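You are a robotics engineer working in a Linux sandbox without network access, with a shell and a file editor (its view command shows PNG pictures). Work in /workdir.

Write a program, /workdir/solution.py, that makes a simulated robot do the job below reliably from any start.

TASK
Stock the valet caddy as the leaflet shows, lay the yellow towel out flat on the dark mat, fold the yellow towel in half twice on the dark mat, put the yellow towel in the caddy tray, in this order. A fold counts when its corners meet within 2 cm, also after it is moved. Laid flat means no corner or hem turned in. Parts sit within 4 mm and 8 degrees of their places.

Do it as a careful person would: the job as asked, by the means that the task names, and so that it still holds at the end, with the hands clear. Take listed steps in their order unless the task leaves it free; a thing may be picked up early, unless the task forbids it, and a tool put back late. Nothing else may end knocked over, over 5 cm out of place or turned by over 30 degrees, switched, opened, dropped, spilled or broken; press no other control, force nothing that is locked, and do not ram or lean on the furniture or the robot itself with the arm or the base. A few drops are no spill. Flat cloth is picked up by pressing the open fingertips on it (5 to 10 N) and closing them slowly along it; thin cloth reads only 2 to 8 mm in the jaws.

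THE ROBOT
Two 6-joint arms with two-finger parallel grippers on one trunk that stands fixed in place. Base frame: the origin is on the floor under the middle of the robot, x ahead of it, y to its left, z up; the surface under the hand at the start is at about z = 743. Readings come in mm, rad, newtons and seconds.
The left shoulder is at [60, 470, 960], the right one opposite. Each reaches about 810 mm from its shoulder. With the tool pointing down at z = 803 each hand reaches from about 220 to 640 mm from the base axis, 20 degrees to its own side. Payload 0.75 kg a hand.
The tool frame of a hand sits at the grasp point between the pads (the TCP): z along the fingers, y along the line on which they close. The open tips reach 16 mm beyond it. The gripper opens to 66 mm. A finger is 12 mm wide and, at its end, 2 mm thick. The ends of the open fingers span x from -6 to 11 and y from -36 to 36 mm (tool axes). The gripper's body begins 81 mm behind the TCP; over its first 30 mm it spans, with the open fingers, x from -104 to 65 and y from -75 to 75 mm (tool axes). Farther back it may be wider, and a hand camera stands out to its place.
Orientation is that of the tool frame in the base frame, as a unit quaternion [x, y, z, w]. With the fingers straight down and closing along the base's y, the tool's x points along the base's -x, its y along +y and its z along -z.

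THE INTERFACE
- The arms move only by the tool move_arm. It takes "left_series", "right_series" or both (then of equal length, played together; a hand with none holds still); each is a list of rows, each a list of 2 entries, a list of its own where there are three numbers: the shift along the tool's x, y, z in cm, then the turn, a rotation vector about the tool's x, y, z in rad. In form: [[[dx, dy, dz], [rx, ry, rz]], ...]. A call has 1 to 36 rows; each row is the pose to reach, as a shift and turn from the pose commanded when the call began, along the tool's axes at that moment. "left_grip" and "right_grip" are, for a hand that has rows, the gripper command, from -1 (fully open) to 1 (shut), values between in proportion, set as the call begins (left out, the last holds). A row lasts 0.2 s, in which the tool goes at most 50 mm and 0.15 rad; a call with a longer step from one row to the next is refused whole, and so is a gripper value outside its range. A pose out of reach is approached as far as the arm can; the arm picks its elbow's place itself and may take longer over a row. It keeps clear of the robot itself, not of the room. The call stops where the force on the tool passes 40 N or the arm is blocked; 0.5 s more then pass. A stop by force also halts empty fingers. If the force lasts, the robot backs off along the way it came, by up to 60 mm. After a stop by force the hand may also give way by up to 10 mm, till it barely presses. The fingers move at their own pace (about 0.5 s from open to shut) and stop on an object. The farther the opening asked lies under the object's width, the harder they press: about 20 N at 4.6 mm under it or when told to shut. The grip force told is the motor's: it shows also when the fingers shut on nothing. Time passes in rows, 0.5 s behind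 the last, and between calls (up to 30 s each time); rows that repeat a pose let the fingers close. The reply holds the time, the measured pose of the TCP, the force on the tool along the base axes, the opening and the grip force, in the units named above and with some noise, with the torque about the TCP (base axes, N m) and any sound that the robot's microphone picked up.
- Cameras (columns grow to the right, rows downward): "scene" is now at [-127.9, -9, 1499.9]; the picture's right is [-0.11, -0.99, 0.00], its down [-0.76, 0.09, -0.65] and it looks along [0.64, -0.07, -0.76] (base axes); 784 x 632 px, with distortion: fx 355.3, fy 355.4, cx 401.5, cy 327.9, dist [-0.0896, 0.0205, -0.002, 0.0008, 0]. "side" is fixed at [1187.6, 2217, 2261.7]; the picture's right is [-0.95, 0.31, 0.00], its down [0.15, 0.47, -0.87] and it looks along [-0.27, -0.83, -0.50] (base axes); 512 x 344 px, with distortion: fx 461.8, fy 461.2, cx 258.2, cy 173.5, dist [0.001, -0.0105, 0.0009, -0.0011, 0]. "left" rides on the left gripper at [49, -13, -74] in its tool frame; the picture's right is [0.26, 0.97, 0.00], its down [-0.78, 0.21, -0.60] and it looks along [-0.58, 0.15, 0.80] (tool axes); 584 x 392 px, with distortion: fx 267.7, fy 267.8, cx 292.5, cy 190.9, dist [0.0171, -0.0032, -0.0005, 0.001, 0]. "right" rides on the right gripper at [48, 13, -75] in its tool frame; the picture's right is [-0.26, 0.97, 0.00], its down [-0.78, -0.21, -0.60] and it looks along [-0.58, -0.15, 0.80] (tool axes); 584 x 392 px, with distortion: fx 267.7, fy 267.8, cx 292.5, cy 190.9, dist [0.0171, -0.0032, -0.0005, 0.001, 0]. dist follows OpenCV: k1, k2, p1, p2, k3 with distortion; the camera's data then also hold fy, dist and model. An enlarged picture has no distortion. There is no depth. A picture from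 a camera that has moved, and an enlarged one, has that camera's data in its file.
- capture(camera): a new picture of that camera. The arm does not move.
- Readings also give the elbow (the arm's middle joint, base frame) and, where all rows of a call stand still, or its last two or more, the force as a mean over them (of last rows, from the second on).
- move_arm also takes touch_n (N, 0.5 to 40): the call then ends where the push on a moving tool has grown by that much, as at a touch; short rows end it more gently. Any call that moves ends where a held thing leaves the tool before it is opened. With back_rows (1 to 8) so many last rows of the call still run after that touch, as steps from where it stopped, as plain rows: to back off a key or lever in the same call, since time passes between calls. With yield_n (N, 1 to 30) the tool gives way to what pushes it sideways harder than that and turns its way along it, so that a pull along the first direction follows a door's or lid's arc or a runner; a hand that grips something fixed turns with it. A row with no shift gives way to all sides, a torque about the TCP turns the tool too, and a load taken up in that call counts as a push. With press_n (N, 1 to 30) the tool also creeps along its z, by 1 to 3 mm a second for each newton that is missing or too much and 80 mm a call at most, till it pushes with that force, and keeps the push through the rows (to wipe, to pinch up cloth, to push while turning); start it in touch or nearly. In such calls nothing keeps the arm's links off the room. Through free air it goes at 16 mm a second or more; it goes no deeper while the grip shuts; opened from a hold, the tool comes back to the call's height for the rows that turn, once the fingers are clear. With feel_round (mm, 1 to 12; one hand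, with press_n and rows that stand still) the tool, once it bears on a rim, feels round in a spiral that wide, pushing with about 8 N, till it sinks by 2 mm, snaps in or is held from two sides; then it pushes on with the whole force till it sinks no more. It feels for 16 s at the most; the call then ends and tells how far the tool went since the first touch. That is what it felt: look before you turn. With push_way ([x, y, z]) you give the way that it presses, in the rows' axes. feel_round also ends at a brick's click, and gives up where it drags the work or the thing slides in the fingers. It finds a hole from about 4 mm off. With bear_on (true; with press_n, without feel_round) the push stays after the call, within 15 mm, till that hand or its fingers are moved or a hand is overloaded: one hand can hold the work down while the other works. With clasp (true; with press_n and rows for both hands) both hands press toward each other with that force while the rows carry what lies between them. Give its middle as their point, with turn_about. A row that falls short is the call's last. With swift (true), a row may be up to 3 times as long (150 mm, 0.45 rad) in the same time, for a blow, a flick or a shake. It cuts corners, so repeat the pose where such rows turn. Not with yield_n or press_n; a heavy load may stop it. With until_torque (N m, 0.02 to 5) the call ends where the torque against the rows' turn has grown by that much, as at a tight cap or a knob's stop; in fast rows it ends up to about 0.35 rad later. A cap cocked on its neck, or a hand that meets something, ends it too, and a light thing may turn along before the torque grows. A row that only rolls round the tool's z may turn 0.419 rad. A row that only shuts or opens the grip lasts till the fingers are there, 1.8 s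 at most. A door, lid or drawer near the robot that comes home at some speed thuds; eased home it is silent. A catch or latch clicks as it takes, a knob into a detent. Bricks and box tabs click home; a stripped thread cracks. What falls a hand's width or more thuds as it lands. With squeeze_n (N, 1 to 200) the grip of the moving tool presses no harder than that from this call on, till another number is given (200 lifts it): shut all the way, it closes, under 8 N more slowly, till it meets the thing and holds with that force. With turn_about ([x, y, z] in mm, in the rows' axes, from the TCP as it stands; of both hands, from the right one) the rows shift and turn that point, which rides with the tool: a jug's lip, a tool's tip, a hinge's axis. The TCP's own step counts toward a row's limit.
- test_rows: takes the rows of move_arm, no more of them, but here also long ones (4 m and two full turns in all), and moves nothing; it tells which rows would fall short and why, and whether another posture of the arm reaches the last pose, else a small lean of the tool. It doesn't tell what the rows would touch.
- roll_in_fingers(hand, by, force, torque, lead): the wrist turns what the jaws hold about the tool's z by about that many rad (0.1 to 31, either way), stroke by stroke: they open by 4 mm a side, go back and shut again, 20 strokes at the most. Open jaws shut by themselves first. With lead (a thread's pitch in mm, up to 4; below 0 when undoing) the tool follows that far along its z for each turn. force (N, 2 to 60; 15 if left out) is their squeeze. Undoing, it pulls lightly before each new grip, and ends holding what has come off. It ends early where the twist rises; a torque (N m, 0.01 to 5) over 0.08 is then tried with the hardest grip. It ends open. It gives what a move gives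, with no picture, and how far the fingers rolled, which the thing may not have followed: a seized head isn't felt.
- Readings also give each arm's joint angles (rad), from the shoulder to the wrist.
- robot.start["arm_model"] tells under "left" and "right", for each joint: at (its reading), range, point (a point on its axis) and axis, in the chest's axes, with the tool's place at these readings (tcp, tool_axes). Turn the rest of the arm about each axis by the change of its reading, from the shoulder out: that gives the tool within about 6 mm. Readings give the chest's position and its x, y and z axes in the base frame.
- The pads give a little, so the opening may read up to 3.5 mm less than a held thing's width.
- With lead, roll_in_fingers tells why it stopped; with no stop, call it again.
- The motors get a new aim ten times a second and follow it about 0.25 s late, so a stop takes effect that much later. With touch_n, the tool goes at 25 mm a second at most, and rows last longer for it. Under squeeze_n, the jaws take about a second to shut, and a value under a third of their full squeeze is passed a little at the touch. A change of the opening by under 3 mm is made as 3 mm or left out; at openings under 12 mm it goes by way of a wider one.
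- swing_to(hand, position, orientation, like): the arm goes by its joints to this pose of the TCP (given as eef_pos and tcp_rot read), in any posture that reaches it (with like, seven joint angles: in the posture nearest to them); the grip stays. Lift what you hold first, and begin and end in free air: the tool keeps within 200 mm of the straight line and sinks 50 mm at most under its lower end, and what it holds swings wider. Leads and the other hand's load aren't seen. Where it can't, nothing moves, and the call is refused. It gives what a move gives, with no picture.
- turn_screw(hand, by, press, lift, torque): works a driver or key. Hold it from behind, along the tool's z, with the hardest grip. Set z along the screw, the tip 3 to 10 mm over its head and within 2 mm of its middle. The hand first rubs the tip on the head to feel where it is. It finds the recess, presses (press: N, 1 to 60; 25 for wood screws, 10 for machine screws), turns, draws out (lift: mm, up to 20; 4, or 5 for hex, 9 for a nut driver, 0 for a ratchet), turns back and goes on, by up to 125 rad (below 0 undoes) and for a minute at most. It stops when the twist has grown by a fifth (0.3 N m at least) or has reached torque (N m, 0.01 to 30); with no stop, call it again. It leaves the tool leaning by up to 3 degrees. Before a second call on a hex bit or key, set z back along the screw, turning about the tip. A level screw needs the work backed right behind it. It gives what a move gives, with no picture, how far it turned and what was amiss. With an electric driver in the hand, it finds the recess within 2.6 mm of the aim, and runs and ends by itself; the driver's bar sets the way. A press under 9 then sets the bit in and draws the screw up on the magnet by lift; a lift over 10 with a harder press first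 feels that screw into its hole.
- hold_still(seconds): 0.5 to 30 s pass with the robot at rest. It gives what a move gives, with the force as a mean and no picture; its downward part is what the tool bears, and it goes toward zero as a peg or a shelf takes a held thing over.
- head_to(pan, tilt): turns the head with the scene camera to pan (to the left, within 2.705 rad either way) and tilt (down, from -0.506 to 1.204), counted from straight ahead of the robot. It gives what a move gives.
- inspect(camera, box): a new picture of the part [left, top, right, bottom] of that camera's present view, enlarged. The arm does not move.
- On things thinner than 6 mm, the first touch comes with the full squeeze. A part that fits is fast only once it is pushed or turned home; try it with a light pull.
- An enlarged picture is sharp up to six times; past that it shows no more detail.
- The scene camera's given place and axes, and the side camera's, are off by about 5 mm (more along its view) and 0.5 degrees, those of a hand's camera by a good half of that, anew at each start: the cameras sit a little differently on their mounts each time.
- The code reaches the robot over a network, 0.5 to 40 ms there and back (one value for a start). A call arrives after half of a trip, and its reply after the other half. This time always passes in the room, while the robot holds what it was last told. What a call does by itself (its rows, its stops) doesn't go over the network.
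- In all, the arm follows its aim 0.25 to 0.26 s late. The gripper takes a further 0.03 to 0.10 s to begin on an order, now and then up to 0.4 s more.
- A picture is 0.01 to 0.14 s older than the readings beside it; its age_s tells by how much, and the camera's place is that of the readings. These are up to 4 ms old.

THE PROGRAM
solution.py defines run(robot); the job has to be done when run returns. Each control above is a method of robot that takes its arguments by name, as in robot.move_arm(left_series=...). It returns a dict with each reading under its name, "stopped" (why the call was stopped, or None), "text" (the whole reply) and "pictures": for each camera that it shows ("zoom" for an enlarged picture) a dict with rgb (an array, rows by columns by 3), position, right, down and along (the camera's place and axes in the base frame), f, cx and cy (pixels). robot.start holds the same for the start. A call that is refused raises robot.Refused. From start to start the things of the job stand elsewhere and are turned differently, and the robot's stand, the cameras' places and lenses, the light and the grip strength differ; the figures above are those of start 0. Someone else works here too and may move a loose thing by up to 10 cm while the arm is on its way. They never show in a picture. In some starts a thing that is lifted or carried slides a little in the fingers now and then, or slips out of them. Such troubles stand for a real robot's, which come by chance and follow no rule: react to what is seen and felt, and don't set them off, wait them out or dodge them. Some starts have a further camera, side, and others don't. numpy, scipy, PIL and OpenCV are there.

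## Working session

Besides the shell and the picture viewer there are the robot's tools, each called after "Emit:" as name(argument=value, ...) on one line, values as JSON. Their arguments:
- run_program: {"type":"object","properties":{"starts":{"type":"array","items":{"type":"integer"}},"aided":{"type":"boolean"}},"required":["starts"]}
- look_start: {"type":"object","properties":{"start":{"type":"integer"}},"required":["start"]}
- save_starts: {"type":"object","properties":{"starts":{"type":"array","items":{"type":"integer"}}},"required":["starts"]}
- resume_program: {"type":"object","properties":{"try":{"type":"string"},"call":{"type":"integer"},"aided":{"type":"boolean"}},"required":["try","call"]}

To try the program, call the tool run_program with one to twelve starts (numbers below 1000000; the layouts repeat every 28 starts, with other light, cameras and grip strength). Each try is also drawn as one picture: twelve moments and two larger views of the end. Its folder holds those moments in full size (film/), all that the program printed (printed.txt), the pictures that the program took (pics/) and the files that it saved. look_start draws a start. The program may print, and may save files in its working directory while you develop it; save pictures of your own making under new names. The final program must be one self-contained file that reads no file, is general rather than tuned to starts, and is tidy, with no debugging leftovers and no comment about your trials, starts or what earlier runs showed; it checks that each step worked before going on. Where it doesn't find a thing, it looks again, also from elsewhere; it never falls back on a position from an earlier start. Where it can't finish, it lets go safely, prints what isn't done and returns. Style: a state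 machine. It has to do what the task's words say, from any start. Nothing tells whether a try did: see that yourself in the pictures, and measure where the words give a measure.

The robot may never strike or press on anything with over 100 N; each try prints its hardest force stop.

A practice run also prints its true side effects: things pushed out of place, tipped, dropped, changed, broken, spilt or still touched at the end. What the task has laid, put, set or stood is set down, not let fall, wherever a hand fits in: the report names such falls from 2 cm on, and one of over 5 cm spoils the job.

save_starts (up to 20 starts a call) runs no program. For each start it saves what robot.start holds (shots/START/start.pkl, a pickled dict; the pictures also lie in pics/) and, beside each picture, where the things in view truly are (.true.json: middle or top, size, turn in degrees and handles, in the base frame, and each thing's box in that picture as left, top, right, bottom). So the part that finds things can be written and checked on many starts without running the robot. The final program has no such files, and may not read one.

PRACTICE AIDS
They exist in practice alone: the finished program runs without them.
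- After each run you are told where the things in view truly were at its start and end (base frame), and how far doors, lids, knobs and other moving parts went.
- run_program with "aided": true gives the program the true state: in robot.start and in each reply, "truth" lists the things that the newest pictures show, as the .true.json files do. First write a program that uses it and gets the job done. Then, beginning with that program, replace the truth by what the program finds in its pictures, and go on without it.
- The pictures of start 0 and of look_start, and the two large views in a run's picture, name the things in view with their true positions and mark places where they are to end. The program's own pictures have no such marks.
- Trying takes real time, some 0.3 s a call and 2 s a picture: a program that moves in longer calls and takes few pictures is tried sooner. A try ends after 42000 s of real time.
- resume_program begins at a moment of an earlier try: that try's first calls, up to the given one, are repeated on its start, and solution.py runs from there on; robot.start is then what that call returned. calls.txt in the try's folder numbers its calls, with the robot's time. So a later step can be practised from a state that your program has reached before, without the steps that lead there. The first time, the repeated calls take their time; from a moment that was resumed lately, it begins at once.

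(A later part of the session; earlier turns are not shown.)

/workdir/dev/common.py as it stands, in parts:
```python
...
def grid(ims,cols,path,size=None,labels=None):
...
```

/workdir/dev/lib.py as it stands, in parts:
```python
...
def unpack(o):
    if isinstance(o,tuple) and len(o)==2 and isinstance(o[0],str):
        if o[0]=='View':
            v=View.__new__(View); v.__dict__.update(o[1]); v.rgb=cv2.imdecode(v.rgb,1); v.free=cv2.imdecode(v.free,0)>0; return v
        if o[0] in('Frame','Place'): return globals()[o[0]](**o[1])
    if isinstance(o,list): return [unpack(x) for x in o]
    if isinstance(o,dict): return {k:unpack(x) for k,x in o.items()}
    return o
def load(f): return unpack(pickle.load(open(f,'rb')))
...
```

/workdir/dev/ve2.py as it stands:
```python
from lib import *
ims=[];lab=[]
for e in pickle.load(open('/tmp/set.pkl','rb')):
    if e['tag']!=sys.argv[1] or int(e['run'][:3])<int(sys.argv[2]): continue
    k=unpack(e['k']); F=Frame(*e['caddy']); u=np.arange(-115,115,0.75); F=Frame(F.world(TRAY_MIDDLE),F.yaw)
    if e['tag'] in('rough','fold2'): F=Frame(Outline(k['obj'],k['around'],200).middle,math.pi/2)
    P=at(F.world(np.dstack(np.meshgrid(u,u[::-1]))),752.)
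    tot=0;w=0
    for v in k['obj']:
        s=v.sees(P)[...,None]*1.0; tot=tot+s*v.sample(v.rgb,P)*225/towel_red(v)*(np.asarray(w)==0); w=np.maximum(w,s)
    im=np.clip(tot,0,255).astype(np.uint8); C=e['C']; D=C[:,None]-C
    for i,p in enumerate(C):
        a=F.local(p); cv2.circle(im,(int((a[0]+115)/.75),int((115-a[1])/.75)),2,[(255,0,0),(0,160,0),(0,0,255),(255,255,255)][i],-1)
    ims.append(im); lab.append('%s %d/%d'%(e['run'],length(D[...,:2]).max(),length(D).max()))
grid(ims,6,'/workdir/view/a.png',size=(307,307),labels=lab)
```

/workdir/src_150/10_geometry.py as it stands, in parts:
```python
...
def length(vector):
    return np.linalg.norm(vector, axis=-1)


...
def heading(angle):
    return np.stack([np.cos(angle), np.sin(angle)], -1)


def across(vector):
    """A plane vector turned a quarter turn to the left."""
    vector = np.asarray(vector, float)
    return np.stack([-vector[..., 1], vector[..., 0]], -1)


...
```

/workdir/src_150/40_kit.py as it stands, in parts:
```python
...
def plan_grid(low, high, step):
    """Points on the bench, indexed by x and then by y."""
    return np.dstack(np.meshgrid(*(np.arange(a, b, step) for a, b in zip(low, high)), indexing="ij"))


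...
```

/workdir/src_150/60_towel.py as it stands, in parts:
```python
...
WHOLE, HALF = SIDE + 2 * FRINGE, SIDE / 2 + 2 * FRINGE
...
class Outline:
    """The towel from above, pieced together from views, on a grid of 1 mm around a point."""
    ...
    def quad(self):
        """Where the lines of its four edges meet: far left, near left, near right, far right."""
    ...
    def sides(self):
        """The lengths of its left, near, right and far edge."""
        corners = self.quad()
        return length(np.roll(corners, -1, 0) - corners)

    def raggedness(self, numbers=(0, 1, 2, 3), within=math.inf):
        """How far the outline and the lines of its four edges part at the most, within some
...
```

```bash
cd /workdir/dev; cat > t23.py <<'E'
"""near corners during the scoop: moves of L3, L4 (u,v,z) from before the scoop, and L4-L3 at pulled/placed"""
import sys,glob,re,numpy as np
for n in sys.argv[1:]:
  for r in sorted(glob.glob(f'/workdir/runs/{n}_start*')):
    I=None; row=None
    for l in open(r+'/log.txt'):
        if 'TOWEL before' in l:
            B=np.array(eval(re.search(r'\[\[.*?\]\]',l)[0])); d=B[:,:2]-B[:,:2].mean(0); I=[int((d@w).argmax()) for w in ([1,-1],[-1,-1],[-1,1],[1,1])]
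        if I is None: continue
        m=re.search(r'TOWEL (\w+) (\[\[.*?\]\])',l); f=lambda v:('%d,%d,%d'%(-v[1],v[0],v[2])).ljust(11)
        if '== FOLD_AGAIN' in l: row=[r[-12:].replace('_start',':')]; C0=C; row.append('4-3 '+f(C[3]-C[2]))
        if row and '  scooped' in l: row.append(l.split()[-2]+l.split()[-1][:-1])
        if m:
            C=np.array(eval(m[2]))[I]
            if row and m[1]=='held': row.append('d3 '+f(C[2]-C0[2])+' d4 '+f(C[3]-C0[3])); H=C
            if row and m[1]=='pulled': row.append('pulled 4-3 '+f(C[3]-C[2])+' far '+f(C[1]-C[0]-H[1]+H[0]))
            if row and m[1]=='rough': row.append('rough '+f(C[3]-C[2])); print(*row); row=None
        if row and 'TROUBLE' in l: print(*row); row=None
E
python3 t23.py 135 136 137 138 146 148 150
```

```text
135:375 4-3 -5,11,-1    [3.7,-4.07]4.0 [5.2,0.3]3.0 d3 -1,23,12    d4 -1,17,13    pulled 4-3 -5,5,0      far -26,-8,0    rough -5,-10,-5  
135:383 4-3 -2,-11,-20  [1.4,1.84]2.9 [1.95,-0.01]10.1 d3 6,7,0       d4 -1,26,8     pulled 4-3 -10,6,-12   far 39,-16,0   
136:397 4-3 5,-17,-14   [1.34,3.56]2.9 [0.69,-1.49]9.6 d3 0,15,9      d4 -5,20,4     pulled 4-3 1,-15,-17   far 0,-2,0      rough 3,-17,19   
136:398 4-3 -3,9,0      [4.12,1.49]2.6 [1.62,2.0]1.8 d3 -8,27,17    d4 -6,7,4      pulled 4-3 3,-5,-7     far 29,-22,-1   rough -27,-58,-8 
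137:421 4-3 -13,-8,-3   [2.03,1.16]2.6 [1.9,-1.53]10.2 d3 2,24,17     d4 6,31,19     pulled 4-3 -9,-3,0     far 1,-4,0      rough -8,-1,7    
137:424 4-3 -2,10,-5    [1.79,1.47]2.0 [1.07,-0.53]2.0 [0.01,-1.12]2.0 [2.35,0.15]10.2 d3 -7,27,31    d4 -4,18,9     pulled 4-3 1,-8,-24    far 2,-5,1      rough -7,-20,10  
137:425 4-3 -1,-1,-1    [0.91,2.52]2.2 [1.55,0.59]2.2 [2.1,0.24]2.2 [3.35,-1.56]1.8 d3 10,29,17    d4 6,32,0      pulled 4-3 -6,-7,-14   far 1,-2,0     
137:426 4-3 -10,-2,0    [3.49,0.89]2.4 [-0.31,-1.0]2.1 d3 0,29,22     d4 0,31,19     pulled 4-3 -11,-3,-2   far 0,-2,0      rough -8,-4,5    
137:428 4-3 -10,14,-18  [1.53,-1.18]9.5 [1.72,-0.47]8.3 [-1.19,-0.71]3.6 d3 -13,27,24   d4 0,12,12     pulled 4-3 -112,-42,-137 far 2,0,0      
137:430 4-3 -11,-16,0   [3.0,2.22]2.6 [2.68,-1.44]3.2 d3 0,16,19     d4 1,33,9      pulled 4-3 -11,-3,-10  far 0,-11,1     rough -10,-7,1   
137:433 4-3 11,15,-2    [3.51,1.25]5.5 [1.34,0.96]1.2 [3.79,-0.73]2.0 d3 1,27,6      d4 1,12,5      pulled 4-3 10,-1,-3    far 0,-1,0      rough 8,-14,0    
137:436 4-3 -3,-3,-2    [1.07,-2.32]2.7 [1.55,-0.21]3.1 d3 -6,24,19    d4 -3,30,9     pulled 4-3 0,1,-13     far 0,-4,1      rough -2,-9,2    
137:439 4-3 -23,7,-10   [2.25,2.04]10.6 [0.19,-3.64]10.6 [1.96,1.6]2.6 [2.33,0.24]2.3 d3 -6,27,41    d4 13,23,23    pulled 4-3 -3,-4,-27   far 0,0,1       rough -8,-25,13  
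137:444 4-3 -10,-6,-4   [2.26,-1.35]2.6 [2.85,-0.0]3.6 d3 -3,24,18    d4 2,28,19     pulled 4-3 -5,-3,-2    far 1,-4,3      rough -5,-1,4    
137:445 4-3 -9,-10,-2   [2.19,0.07]2.4 [1.01,-0.11]9.4 d3 2,21,18     d4 3,26,13     pulled 4-3 -7,-7,-4    far -20,-29,-2  rough -5,-6,12   
138:450 4-3 30,25,5     [3.42,-0.12]9.2 [4.56,2.47]3.3 [3.56,2.51]0.0 [1.41,1.31]0.0 [2.79,1.25]1.3 d3 3,37,27     d4 -17,10,22   pulled 4-3 13,6,-7     far 26,-29,0   
138:451 4-3 -1,22,0     [4.3,0.72]3.2 [1.16,-1.13]2.9 d3 -6,25,12    d4 1,10,17     pulled 4-3 6,7,3       far 0,-11,0     rough -3,-16,-6  
138:455 4-3 3,3,-2      [3.49,1.51]5.1 [2.76,2.43]0.0 [2.63,-2.11]1.9 d3 -10,18,8    d4 -7,18,6     pulled 4-3 5,2,-4      far 5,-10,1     rough 1,-8,2     
138:457 4-3 -10,29,0    [1.66,3.48]2.0 [2.47,1.37]2.6 d3 -9,22,6     d4 -2,0,1      pulled 4-3 -2,0,-5     far -9,-16,-1   rough -9,-21,-6  
138:457 4-3 -24,9,0     [-0.27,-3.05]2.6 [2.33,-4.39]3.0 d3 -2,14,26    d4 3,15,0      pulled 4-3 -3,3,-27    far 16,-20,0    rough -18,-38,6  
138:460 4-3 -4,-1,-3    [3.33,1.98]2.0 [-0.9,1.85]8.2 d3 0,26,17     d4 -2,17,0     pulled 4-3 -143,-39,-131 far -1,-2,1     rough -136,-142,1
138:460 4-3 -19,-1,-3   [1.18,1.48]2.6 [3.22,-0.14]4.0 d3 -5,22,22    d4 -1,24,16    pulled 4-3 -16,0,-10   far 0,-5,-1    
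138:460 4-3 -12,-11,1   [0.14,-2.31]2.6 [2.96,-1.64]2.3 d3 1,20,16     d4 -5,27,16    pulled 4-3 -18,-4,2    far 1,-4,0      rough -11,7,1    
138:462 4-3 23,10,4     [-0.8,-3.44]2.2 [1.24,-0.49]2.4 d3 5,28,10     d4 -3,11,13    pulled 4-3 19,-2,6     far -3,-1,0     rough 16,-3,-7   
138:463 4-3 30,14,-1    [-0.91,-1.76]2.1 [5.8,-2.2]1.9 d3 0,32,12     d4 -3,16,5     pulled 4-3 27,-6,-5    far 1,-6,0      rough 28,-9,8    
138:466 4-3 -7,-8,-1    [1.99,-4.19]2.8 [4.13,-1.03]1.9 d3 2,15,15     d4 3,28,3      pulled 4-3 -7,1,-14    far 0,0,0       rough -4,-6,10   
138:466 4-3 -11,-7,0    [0.5,-5.2]2.6 [3.97,1.29]1.8 d3 -3,22,7     d4 3,29,16     pulled 4-3 -5,1,9      far -2,0,-1     rough -3,6,-3    
138:470 4-3 9,10,-2     [3.08,1.11]3.7 [4.07,-1.21]1.8 d3 -5,28,11    d4 -3,18,11    pulled 4-3 11,2,-2     far 7,-10,-4    rough 14,-13,-14 
138:471 4-3 -1,-8,-2    [0.74,-0.38]2.4 [1.68,0.93]2.2 d3 2,22,18     d4 -9,28,11    pulled 4-3 -12,-4,-8   far 2,-10,1     rough -4,-7,6    
146:477 4-3 -4,-98,-5   [-0.52,-2.6]2.4 [1.82,-0.89]2.4 d3 -3,-2,-1    d4 1,24,8      pulled 4-3 21,-67,89   far -2,1,0      rough 50,115,9   
146:480 4-3 -6,1,-15    [1.58,-1.33]3.3 [3.51,-0.75]10.4 d3 2,19,8      d4 0,15,13     pulled 4-3 -8,-6,-10   far 3,-2,0      rough -6,-17,14  
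146:481 4-3 3,-12,-4    [1.94,1.97]2.5 [0.37,-1.19]1.9 d3 -7,20,23    d4 -4,24,13    pulled 4-3 7,-7,-14    far 14,-9,-1    rough -5,-10,8   
146:482 4-3 -1,-5,-1    [4.61,2.85]5.0 [3.79,-3.05]0.0 [2.83,-2.42]2.0 d3 -5,22,13    d4 -3,34,7     pulled 4-3 0,6,-9      far 0,-2,0      rough -1,-11,2   
146:486 4-3 -3,-7,-1    [-0.59,-3.79]2.8 [0.66,-0.93]2.1 d3 -5,20,22    d4 -3,30,10    pulled 4-3 0,1,-13     far 13,-7,3     rough -2,-15,4   
146:492 4-3 -9,-7,0     [1.7,-2.69]2.3 [0.57,-0.42]0.0 [-0.45,0.43]2.3 d3 -6,25,23    d4 -6,30,20    pulled 4-3 -8,-2,-2    far 16,-7,2    
146:495 4-3 -12,8,-14   [2.47,2.48]3.1 [1.12,0.44]0.0 [4.28,1.94]0.0 [1.55,0.91]3.6 d3 -4,19,7     d4 13,7,20     pulled 4-3 5,-5,0      far 0,0,0       rough 2,-10,16   
146:501 4-3 -2,-9,-2    [-1.43,-1.63]2.4 [4.22,-1.34]2.2 d3 2,17,20     d4 -7,25,18    pulled 4-3 -12,-5,-2   far 0,-1,0      rough -5,-3,5    
148:507 4-3 -5,-3,-4    [3.86,2.15]3.2 [4.74,-1.26]0.0 [3.82,-0.92]0.0 [3.21,0.17]0.0
148:508 4-3 -4,-11,-9   [0.29,-0.83]2.9 [1.52,-1.15]2.9 d3 -16,15,17   d4 -4,26,19    pulled 4-3 9,0,-7      far 12,-5,-2    rough -5,-14,6   
148:511 4-3 -9,-12,-1   [-0.12,-1.27]2.4 [4.73,-1.33]2.0 d3 -2,17,20    d4 -2,28,8     pulled 4-3 -9,-4,-13   far 2,-3,1      rough -12,-9,6   
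148:517 4-3 0,0,-2      [1.09,-2.92]3.1 [2.37,-0.19]1.8 d3 -6,26,24    d4 -4,28,14    pulled 4-3 1,1,-12     far 4,-4,0      rough -8,-17,1   
148:523 4-3 -10,-14,-1  [-0.87,-2.78]2.6 [3.32,-1.24]2.6 d3 2,14,19     d4 -5,28,15    pulled 4-3 -16,-4,-5   far -14,-9,-6   rough -16,3,5    
148:525 4-3 -19,2,-2    [0.07,-2.72]2.7 [0.95,-3.01]0.0 [1.54,-3.51]2.7 d3 -3,20,28    d4 6,20,7      pulled 4-3 -11,-1,-23  far 4,-5,0      rough -6,-20,11  
148:530 4-3 -7,-2,-2    [1.85,-0.32]5.3 [4.31,-0.82]10.3 d3 -4,24,8     d4 -2,31,9     pulled 4-3 -4,4,-1     far 0,-1,0      rough -7,-9,-1   
150:532 4-3 -2,-1,-2    [2.53,2.96]2.6 [2.54,-0.94]1.7 d3 -11,18,12   d4 -13,28,18   pulled 4-3 -3,9,3      far 8,-8,0      rough 1,-12,-9   
150:533 4-3 -20,-33,-4  [0.18,-2.28]2.0 [0.23,1.16]1.9 d3 3,2,5       d4 -8,31,24    pulled 4-3 -28,-28,69  far 0,1,1       rough 37,128,4   
150:534 4-3 -4,-3,-2    [4.19,1.32]4.0 [1.76,0.85]1.4 d3 -11,30,6    d4 -1,34,5     pulled 4-3 5,1,-3      far 0,-1,0      rough 3,-4,0     
150:536 4-3 -17,-10,-21 [3.25,3.52]2.3 [1.2,-2.97]10.1 d3 -6,21,14    d4 9,27,32     pulled 4-3 -2,-6,-2    far -1,0,1      rough -2,-3,7    
150:537 4-3 -1,-1,-1    [-0.62,-1.39]2.2 [0.85,-2.35]1.8 d3 -5,19,13    d4 -13,13,11   pulled 4-3 -3,-5,-8    far 26,-20,-6   rough -7,-30,-2  
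150:538 4-3 -7,-8,-1    [1.46,-0.94]3.1 [3.48,1.05]1.9 d3 -1,21,19    d4 1,31,10     pulled 4-3 -5,1,-10    far 0,0,0       rough -8,-1,4    
150:539 4-3 -12,-18,-1  [0.14,-0.43]1.7 [1.7,-3.86]3.1 d3 1,7,15      d4 -5,21,5     pulled 4-3 -17,-16,-7  far 0,-3,0      rough -14,-5,3   
150:540 4-3 -11,-16,-4  [3.87,2.63]1.7 [2.2,-2.0]2.2 d3 -9,19,24    d4 -5,29,9     pulled 4-3 -7,-13,-21  far 1,-3,0      rough -18,-13,12 
150:541 4-3 -8,-16,-3   [0.87,3.01]3.0 [-0.04,-1.02]2.5 d3 -4,11,16    d4 -5,29,7     pulled 4-3 -9,-2,-12   far 2,-2,0      rough -10,-3,15  
150:542 4-3 -4,-2,-1    [0.16,-4.75]2.5 [0.49,2.79]1.6 d3 -5,24,31    d4 -5,28,11    pulled 4-3 -5,0,-21    far 5,-3,1      rough -2,-13,1   
150:543 4-3 -6,-8,0     [3.57,4.2]2.1 [2.64,1.07]1.9 d3 -7,23,22    d4 -5,12,10    pulled 4-3 -81,-62,-138 far 24,-18,-3  
```

```bash
cd /workdir/dev; ls -la /tmp/set.pkl; python3 ve2.py tidied 146
```

```text
-rw-r--r-- 1 agent agent 163604944 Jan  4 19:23 /tmp/set.pkl
```

View /workdir/view/a.png

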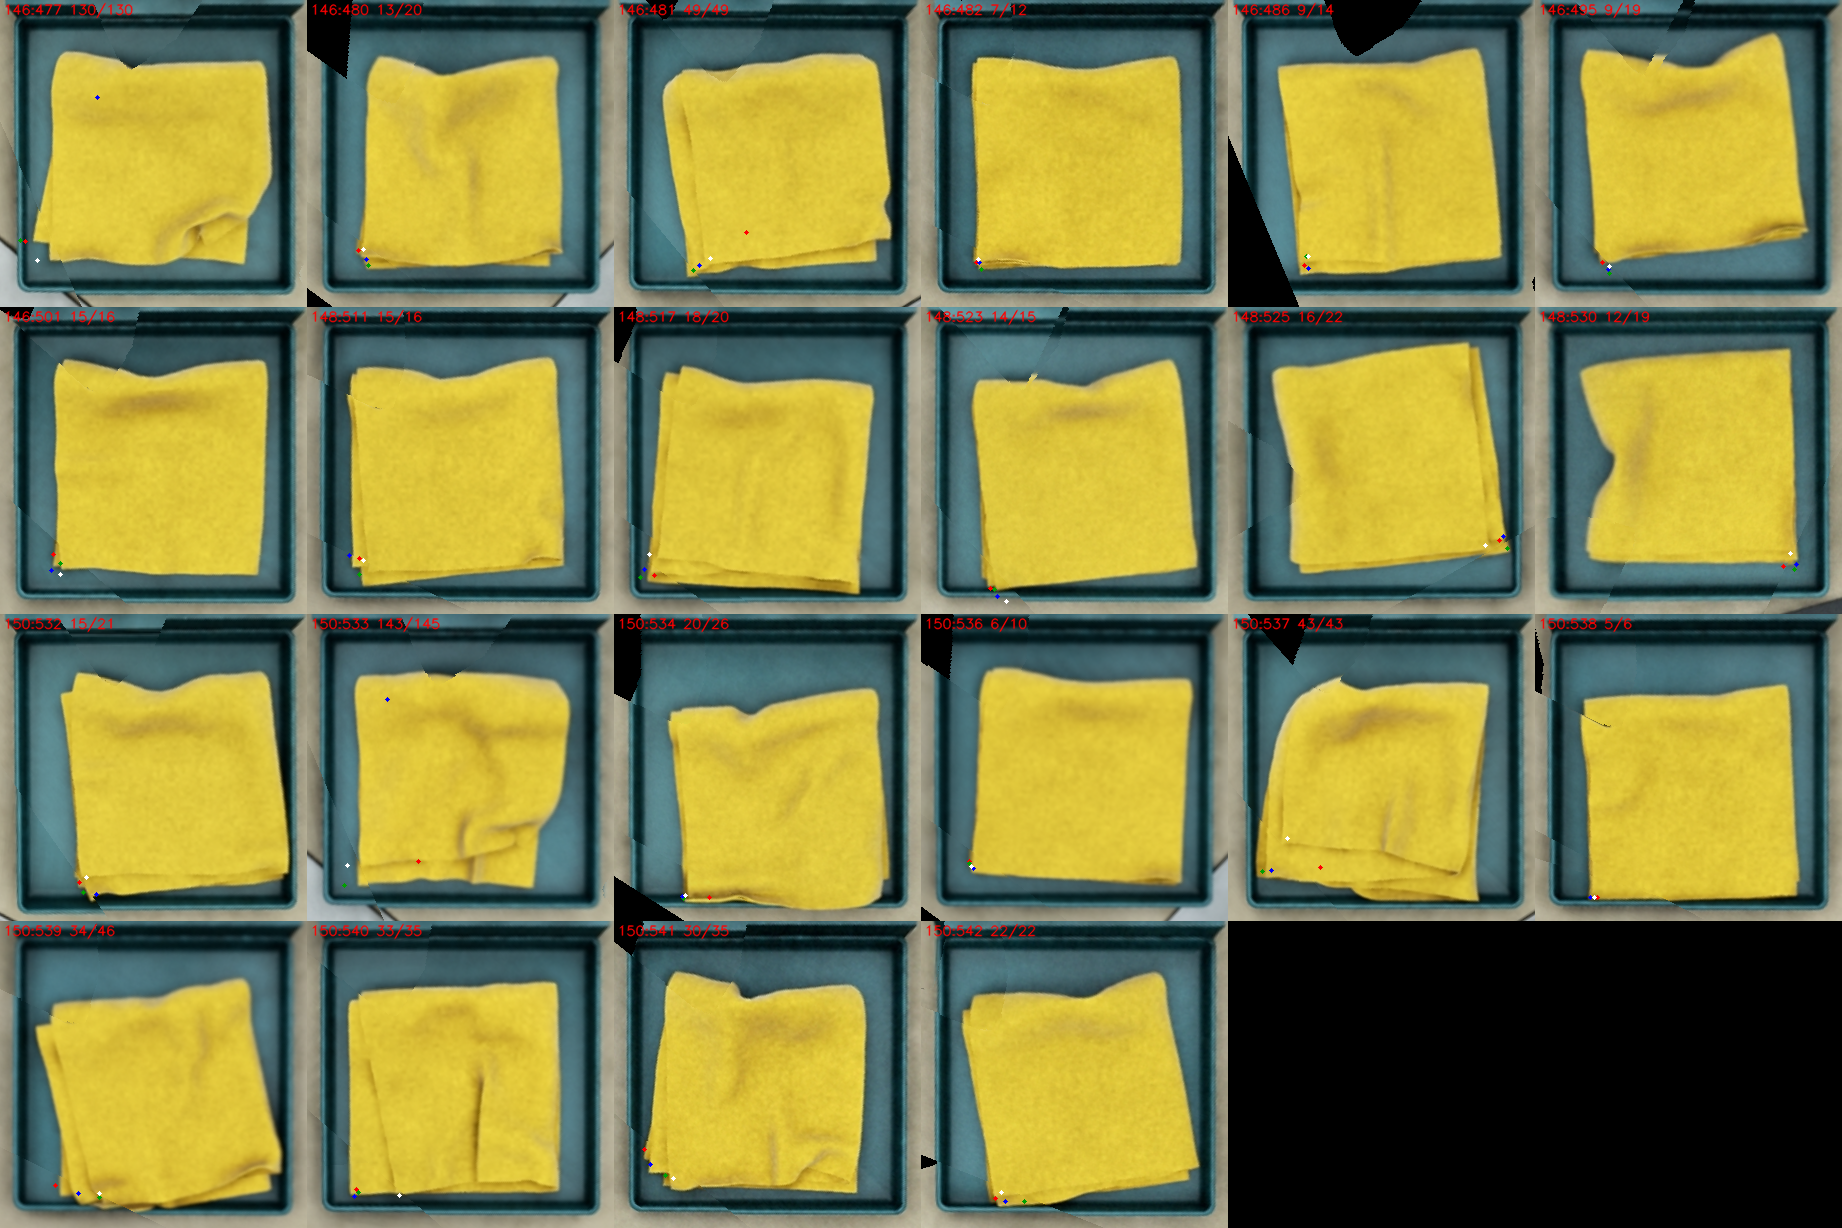

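```bash
cd /workdir/dev; cat > mko.py <<'E'
from lib import *
out=[]
for e in pickle.load(open('/tmp/set.pkl','rb')):
    k=unpack(e['k']); o=Outline(k['obj'],k['around'],200); 
    if not len(o.border): continue
    o.views=None
    out.append(dict(run=e['run'],tag=e['tag'],C=e['C'],o={a:(b.astype(np.float32) if a=='shade' else b) for a,b in o.__dict__.items()},n=len(k['obj'])))
pickle.dump(out,open('/tmp/outl.pkl','wb')); print(len(out))
E
time python3 mko.py; grep -n "def blurred" -A6 ../src/10_geometry.py; grep -n "def shrunk" -A4 ../src/10_geometry.py; grep -n "def grown" -A4 ../src/10_geometry.py
cat > vl.py <<'E'
from lib import *
S=pickle.load(open('/tmp/outl.pkl','rb'))
def O(e):
    o=Outline.__new__(Outline); o.__dict__.update(e['o']); return o
def lines(o,s=1.0,L=5.0):
    g=plan_grid([-12,-12],[12.5,12.5],1.0); R=[]
    for a in np.arange(0,math.pi,math.pi/12):
        u,v=g@heading(a),g@across(heading(a))
        k1=np.exp(-u**2/(2*L*L)-v**2/(2*s*s)); k2=np.exp(-u**2/(2*L*L)-v**2/(2*(2.2*s)**2))
        R.append(cv2.filter2D(o.shade,-1,(k2/k2.sum()-k1/k1.sum()).astype(np.float32)))
    return np.max(R,0)
if __name__=='__main__':
  ims=[];lab=[]
  for e in S:
    if e['tag']!=sys.argv[1] or not int(sys.argv[2])<=int(e['run'][:3])<=int(sys.argv[3]): continue
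    o=O(e); r=lines(o); d=ndimage.distance_transform_edt(o.mask); c=(o.middle-o.low).astype(int).clip(110,290)
    im=np.dstack([np.clip(r/0.03,0,1)*255*o.mask]*3); im[(d>0)&(d<1.5)]=(0,120,255); im[abs(d-17)<0.5,1]=90
    C=e['C']; D=C[:,None]-C
    im=im.astype(np.uint8).copy()
    for i,p in enumerate(C):
        a=p[:2]-o.low; cv2.circle(im,(int(a[1]),int(a[0])),2,[(255,0,0),(0,255,0),(0,0,255),(255,255,0)][i],-1)
    ims.append(im[c[0]-110:c[0]+110,c[1]-110:c[1]+110]); lab.append('%s %d/%d'%(e['run'],length(D[...,:2]).max(),length(D).max()))
  grid(ims,8,'/workdir/view/a.png',size=(230,230),labels=lab)
E
python3 vl.py tidied 100 160
```

```text
232
168:def blurred(image, sigma):
169-    return cv2.GaussianBlur(np.asarray(image, np.float32), (0, 0), sigma)
170-
171-
172-def disc(radius):
173-    return cv2.getStructuringElement(cv2.MORPH_ELLIPSE, (2 * int(radius) + 1,) * 2)
174-
180:def shrunk(mask, radius):
181-    return cv2.erode(mask.astype(np.uint8), disc(radius)) > 0
182-
183-
176:def grown(mask, radius):
177-    return cv2.dilate(mask.astype(np.uint8), disc(radius)) > 0
178-
179-
180-def shrunk(mask, radius):
real	0m25.484s
user	0m21.900s
sys	0m4.269s
```

View /workdir/view/a.png

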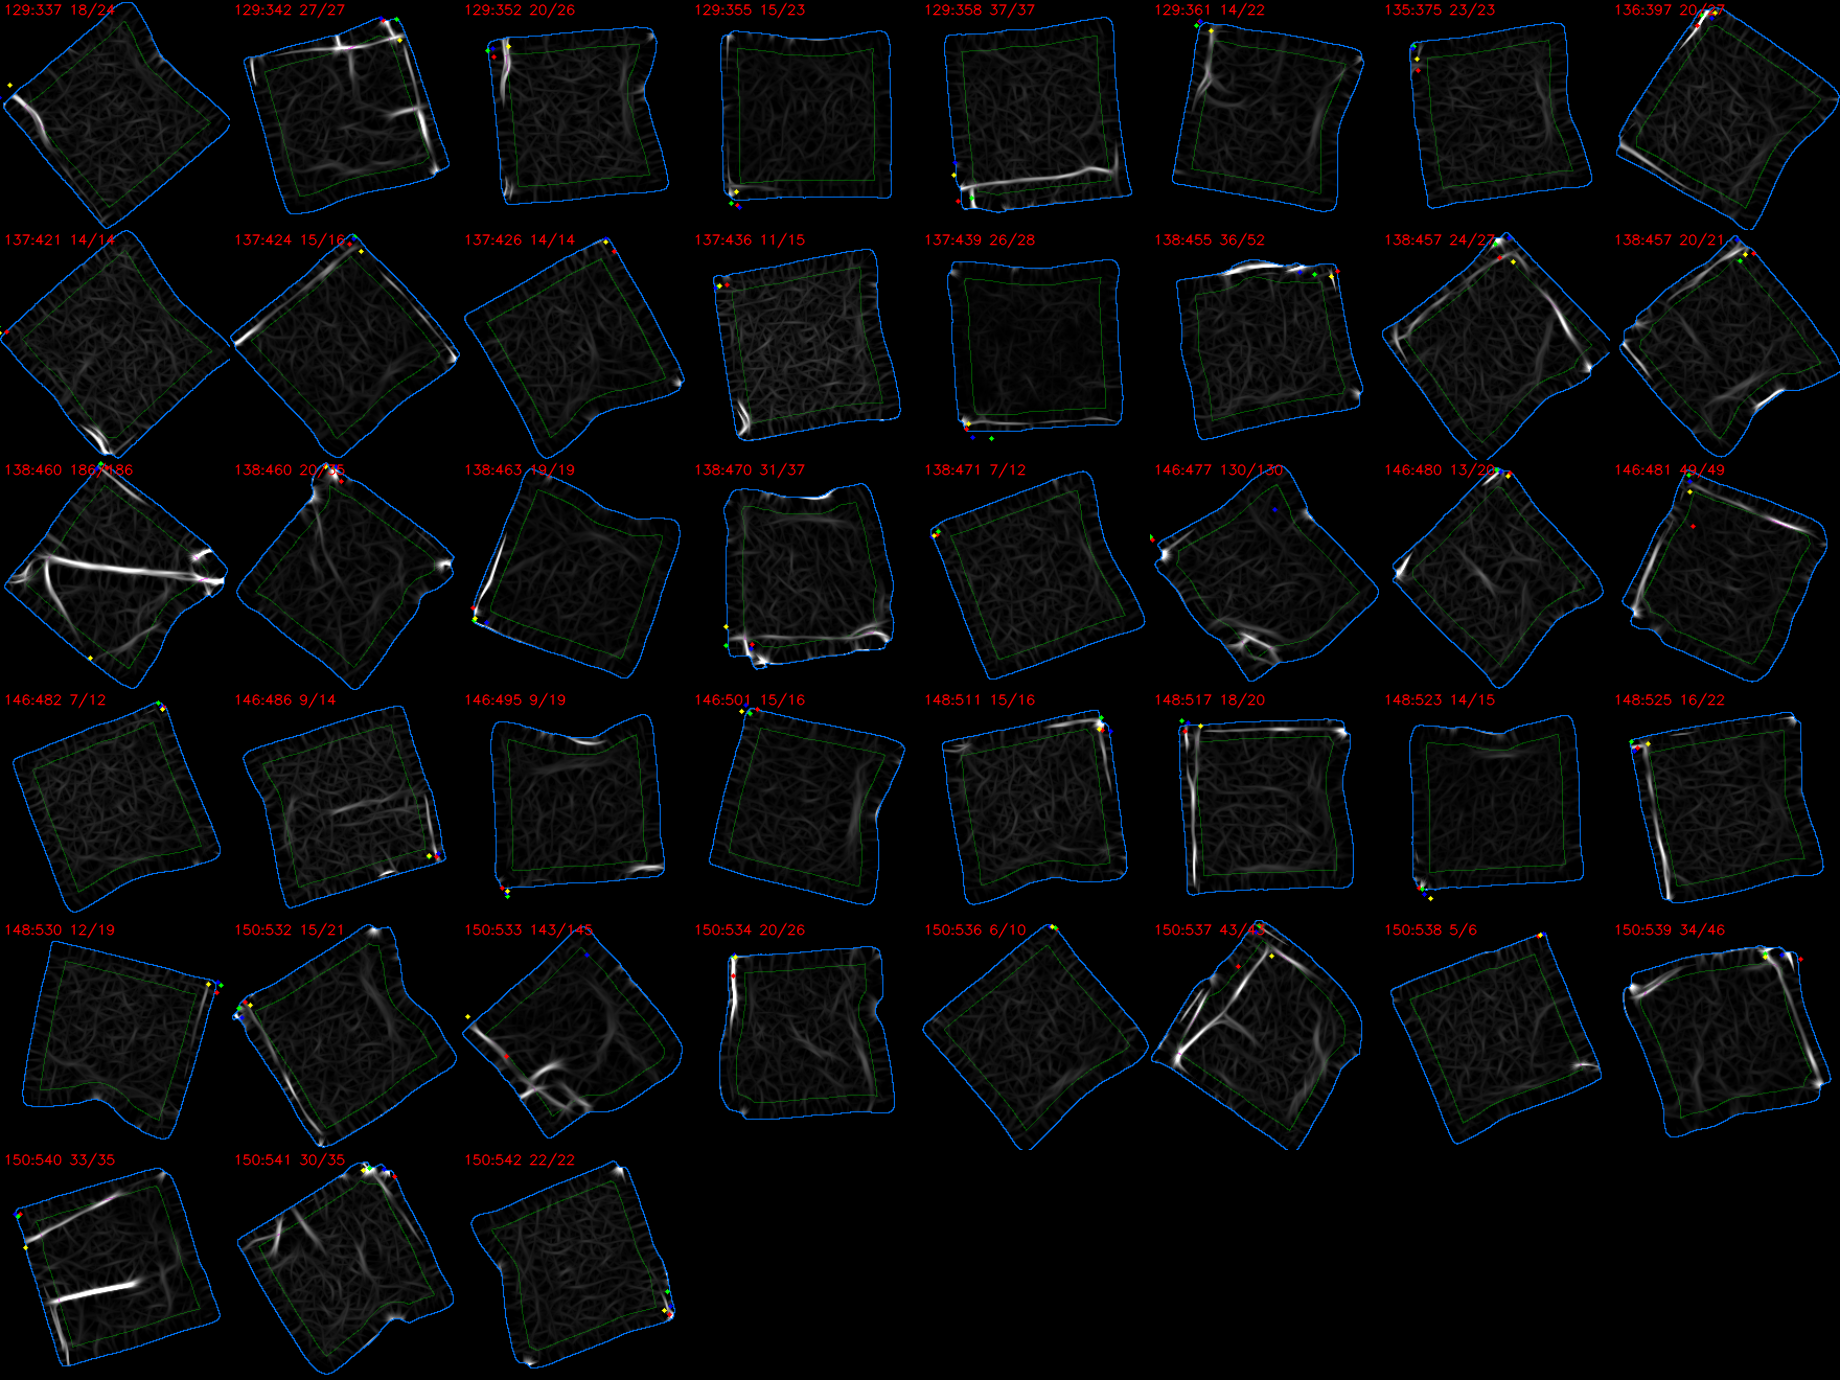

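```bash
cd /workdir/dev; cat > vl2.py <<'E'
from vl import *
rows=[]
for e in S:
    o=O(e); r=lines(o); d=ndimage.distance_transform_edt(o.mask); C=e['C']; D=C[:,None]-C
    F={(dd,t):int(((r>t)&(d>dd)).sum()) for dd in (13,15,17,20) for t in (0.010,0.013,0.016,0.02)}
    try:
        q=o.quad(); n=int(length(q-np.median(C[:,:2],0)).argmin()); F['rag']=o.raggedness((n,),45); F['ragall']=o.raggedness(); F['area']=o.area/HALF**2; F['short']=-(o.sides()-HALF).min()
    except Trouble: continue
    rows.append((e['run'],e['tag'],length(D[...,:2]).max(),length(D).max(),F))
pickle.dump(rows,open('/tmp/rows.pkl','wb'))
for tags in (('tidied',),('tray',),('fold2',)):
    R=[r for r in rows if r[1] in tags]; bad=np.array([r[2]>20.5 for r in R]); print(tags,len(R),bad.sum())
    out=[]
    for k in R[0][4]:
        v=np.array([r[4][k] for r in R],float); auc=((v[bad][:,None]>v[~bad])+0.5*(v[bad][:,None]==v[~bad])).mean(); out.append('%s %.2f'%(k,auc))
    print('  ',' | '.join(out))
for r in sorted([r for r in rows if r[1]=='tidied'],key=lambda r:r[4][17,0.013]): print(r[0],'%3d/%3d'%r[2:4],[r[4][d,0.013] for d in (13,15,17,20)],[r[4][d,0.016] for d in (13,15,17,20)],'%.0f %.0f %.2f %.0f'%tuple(r[4][k] for k in ('rag','ragall','area','short')))
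E
time python3 vl2.py
```

```text
('tidied',) 43 19
   (13, 0.01) 0.74 | (13, 0.013) 0.75 | (13, 0.016) 0.75 | (13, 0.02) 0.77 | (15, 0.01) 0.75 | (15, 0.013) 0.74 | (15, 0.016) 0.77 | (15, 0.02) 0.77 | (17, 0.01) 0.76 | (17, 0.013) 0.75 | (17, 0.016) 0.78 | (17, 0.02) 0.77 | (20, 0.01) 0.74 | (20, 0.013) 0.75 | (20, 0.016) 0.76 | (20, 0.02) 0.73 | rag 0.81 | ragall 0.61 | area 0.49 | short 0.54
('tray',) 61 44
   (13, 0.01) 0.84 | (13, 0.013) 0.85 | (13, 0.016) 0.84 | (13, 0.02) 0.82 | (15, 0.01) 0.82 | (15, 0.013) 0.82 | (15, 0.016) 0.79 | (15, 0.02) 0.78 | (17, 0.01) 0.81 | (17, 0.013) 0.80 | (17, 0.016) 0.80 | (17, 0.02) 0.79 | (20, 0.01) 0.82 | (20, 0.013) 0.82 | (20, 0.016) 0.82 | (20, 0.02) 0.79 | rag 0.87 | ragall 0.79 | area 0.70 | short 0.44
('fold2',) 64 26
   (13, 0.01) 0.87 | (13, 0.013) 0.86 | (13, 0.016) 0.83 | (13, 0.02) 0.78 | (15, 0.01) 0.87 | (15, 0.013) 0.87 | (15, 0.016) 0.85 | (15, 0.02) 0.78 | (17, 0.01) 0.85 | (17, 0.013) 0.84 | (17, 0.016) 0.83 | (17, 0.02) 0.77 | (20, 0.01) 0.79 | (20, 0.013) 0.80 | (20, 0.016) 0.80 | (20, 0.02) 0.75 | rag 0.80 | ragall 0.83 | area 0.74 | short 0.35
129:355  15/ 23 [0, 0, 0, 0] [0, 0, 0, 0] 5 8 0.95 14
135:375  23/ 23 [0, 0, 0, 0] [0, 0, 0, 0] 4 6 0.91 18
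136:397  20/ 27 [0, 0, 0, 0] [0, 0, 0, 0] 12 12 0.97 10
137:421  14/ 14 [37, 4, 0, 0] [22, 0, 0, 0] 3 10 0.97 7
137:424  15/ 16 [14, 0, 0, 0] [0, 0, 0, 0] 3 6 0.94 8
137:426  14/ 14 [0, 0, 0, 0] [0, 0, 0, 0] 5 12 0.93 17
137:436  11/ 15 [29, 3, 0, 0] [24, 0, 0, 0] 2 7 0.96 13
137:439  26/ 28 [0, 0, 0, 0] [0, 0, 0, 0] 8 8 0.95 13
138:455  36/ 52 [0, 0, 0, 0] [0, 0, 0, 0] 9 9 0.90 17
138:457  20/ 21 [3, 0, 0, 0] [3, 0, 0, 0] 4 16 0.91 14
138:460  20/ 35 [1, 0, 0, 0] [0, 0, 0, 0] 11 11 0.91 18
138:463  19/ 19 [0, 0, 0, 0] [0, 0, 0, 0] 8 14 0.96 21
138:471   7/ 12 [0, 0, 0, 0] [0, 0, 0, 0] 3 8 0.96 10
146:480  13/ 20 [0, 0, 0, 0] [0, 0, 0, 0] 6 10 0.86 21
146:482   7/ 12 [0, 0, 0, 0] [0, 0, 0, 0] 2 9 0.93 13
146:495   9/ 19 [0, 0, 0, 0] [0, 0, 0, 0] 4 16 0.89 24
146:501  15/ 16 [0, 0, 0, 0] [0, 0, 0, 0] 2 11 0.93 19
148:511  15/ 16 [0, 0, 0, 0] [0, 0, 0, 0] 9 10 0.94 16
148:523  14/ 15 [0, 0, 0, 0] [0, 0, 0, 0] 5 10 0.93 14
148:525  16/ 22 [16, 0, 0, 0] [6, 0, 0, 0] 5 10 0.96 10
148:530  12/ 19 [0, 0, 0, 0] [0, 0, 0, 0] 3 13 0.91 16
150:532  15/ 21 [4, 0, 0, 0] [0, 0, 0, 0] 5 12 0.97 8
150:534  20/ 26 [0, 0, 0, 0] [0, 0, 0, 0] 4 20 0.92 28
150:536   6/ 10 [0, 0, 0, 0] [0, 0, 0, 0] 3 5 0.94 10
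150:542  22/ 22 [0, 0, 0, 0] [0, 0, 0, 0] 6 12 0.93 17
148:517  18/ 20 [23, 6, 1, 0] [8, 0, 0, 0] 4 8 0.97 6
146:481  49/ 49 [132, 80, 11, 0] [92, 69, 8, 0] 3 14 0.94 16
129:361  14/ 22 [69, 37, 13, 0] [23, 6, 0, 0] 3 8 0.93 13
146:486   9/ 14 [17, 17, 17, 17] [0, 0, 0, 0] 6 7 0.94 11
150:538   5/  6 [27, 22, 17, 8] [18, 14, 9, 4] 1 6 0.93 11
129:352  20/ 26 [132, 99, 53, 7] [110, 86, 45, 3] 3 13 0.93 17
138:470  31/ 37 [145, 111, 68, 45] [68, 51, 18, 10] 16 16 0.92 18
150:539  34/ 46 [154, 110, 70, 7] [90, 68, 46, 4] 10 20 0.97 9
150:541  30/ 35 [147, 107, 84, 65] [74, 53, 40, 26] 15 15 0.92 14
129:337  18/ 24 [152, 128, 95, 20] [105, 92, 68, 15] 3 9 0.93 13
146:477 130/130 [147, 133, 116, 94] [109, 100, 89, 74] 13 14 0.93 14
138:457  24/ 27 [202, 192, 148, 92] [137, 137, 114, 74] 5 6 0.97 14
150:533 143/145 [229, 182, 148, 130] [141, 106, 87, 82] 5 22 0.89 35
129:342  27/ 27 [316, 216, 163, 109] [214, 129, 94, 50] 5 6 0.95 10
129:358  37/ 37 [321, 317, 309, 294] [195, 192, 190, 180] 8 8 1.04 2
150:537  43/ 43 [569, 491, 377, 343] [430, 371, 275, 249] 6 13 0.96 18
150:540  33/ 35 [646, 623, 582, 506] [537, 521, 488, 424] 3 8 0.94 9
138:460 186/186 [1073, 1028, 981, 893] [839, 809, 772, 704] 5 10 0.93 12
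real	0m22.900s
user	0m22.256s
sys	0m0.516s
```

```bash
cd /workdir/dev; python3 - <<'E'
import pickle
rows=pickle.load(open('/tmp/rows.pkl','rb'))
nxt={}
for i,r in enumerate(rows):
    if r[1]=='fold2':
        n=[x for x in rows[i+1:i+3] if x[0]==r[0] and x[1]=='tidied']; nxt[i]='-> %d/%d s%d'%(*n[0][2:4],n[0][4][15,0.013]) if n else ''
for i in sorted(nxt,key=lambda i:rows[i][4][15,0.013]):
    r=rows[i]; print(r[0],'%3d/%3d'%r[2:4],r[4][15,0.013],'%.0f %.0f %.2f'%tuple(r[4][k] for k in ('rag','ragall','area')),nxt[i])
E
python3 vl.py fold2 135 160
```

```text
113:294  15/ 17 0 2 6 1.02 
135:375  12/ 15 0 7 7 1.02 -> 23/23 s0
137:433  13/ 18 0 5 9 1.02 
137:445   7/ 12 0 3 4 1.02 
138:455   9/ 16 0 2 8 1.02 -> 36/52 s0
138:460  17/ 18 0 4 5 1.00 -> 20/35 s0
138:471   7/ 12 0 3 5 1.02 -> 7/12 s0
146:480  12/ 19 0 9 9 1.02 -> 13/20 s0
146:486  17/ 18 0 4 7 1.04 -> 9/14 s17
146:501  20/ 20 0 2 5 1.03 -> 15/16 s0
148:523  15/ 16 0 7 7 0.99 -> 14/15 s0
148:525  10/ 19 0 2 7 1.02 -> 16/22 s0
150:532  26/ 26 0 8 8 1.02 -> 15/21 s0
150:534   6/ 18 0 6 6 1.00 -> 20/26 s0
150:536  10/ 11 0 2 9 1.03 -> 6/10 s0
150:538  13/ 14 0 4 4 1.00 -> 5/6 s22
150:542   9/ 10 0 4 8 1.02 -> 22/22 s0
129:345  20/ 20 3 15 15 1.03 
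137:424  19/ 22 7 4 9 1.05 -> 15/16 s0
129:355  14/ 19 11 5 11 1.03 -> 15/23 s0
137:439  11/ 18 13 5 6 1.01 -> 26/28 s0
148:530   8/ 16 14 2 4 1.01 -> 12/19 s0
113:292   7/  8 18 3 6 1.01 
129:342  21/ 21 20 5 21 1.07 -> 27/27 s216
113:298  23/ 24 21 6 6 1.00 
136:397  15/ 22 27 7 11 1.04 -> 20/27 s0
137:436  10/ 13 27 4 8 1.02 -> 11/15 s3
129:337   6/ 15 35 4 9 1.01 -> 18/24 s128
146:482   8/ 14 36 5 5 1.02 -> 7/12 s0
137:430   9/ 11 41 3 6 1.02 
137:421   8/  9 44 3 4 1.01 -> 14/14 s4
129:352  11/ 18 46 3 4 1.00 -> 20/26 s99
137:426  15/ 17 56 4 4 1.02 -> 14/14 s0
146:495   9/ 19 59 6 6 1.01 -> 9/19 s0
113:303  27/ 27 65 10 10 1.03 
138:466  11/ 15 68 4 6 0.99 
148:511  16/ 18 68 7 8 1.04 -> 15/16 s0
114:318  12/ 13 75 8 8 0.99 
137:444  16/ 17 76 7 7 1.03 
150:539  23/ 23 90 13 13 1.06 -> 34/46 s110
148:517  18/ 19 112 2 6 1.01 -> 18/20 s6
138:463  27/ 27 124 6 6 1.02 -> 19/19 s0
114:309  26/ 33 127 4 18 1.01 
129:358  29/ 30 130 19 19 1.06 -> 37/37 s317
114:332  37/ 38 134 15 15 1.08 
129:361  33/ 35 140 4 13 1.05 -> 14/22 s37
146:477 138/138 148 4 10 0.98 -> 130/130 s133
138:470  35/ 35 150 11 11 1.02 -> 31/37 s111
150:541  25/ 25 166 11 11 1.03 -> 30/35 s107
138:451  50/ 51 208 5 7 1.10 
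114:312  13/ 17 217 7 14 1.02 
138:462  26/ 31 229 7 7 1.02 
113:288  28/ 29 234 5 11 1.03 
138:466  15/ 18 237 4 4 1.02 
150:537  48/ 49 249 12 12 1.12 -> 43/43 s491
113:291  24/ 26 281 3 8 1.02 
138:457  25/ 26 328 8 12 1.06 -> 20/21 s0
150:533 141/142 414 7 8 1.01 -> 143/145 s182
146:481  17/ 20 450 3 14 1.02 -> 49/49 s80
148:508  23/ 26 604 6 15 1.05 
150:540  23/ 26 610 12 12 1.07 -> 33/35 s623
138:457  69/ 70 645 5 9 1.11 -> 24/27 s192
136:398  85/ 85 704 17 21 1.18 
138:460 212/212 931 4 6 1.00 -> 186/186 s1028
```

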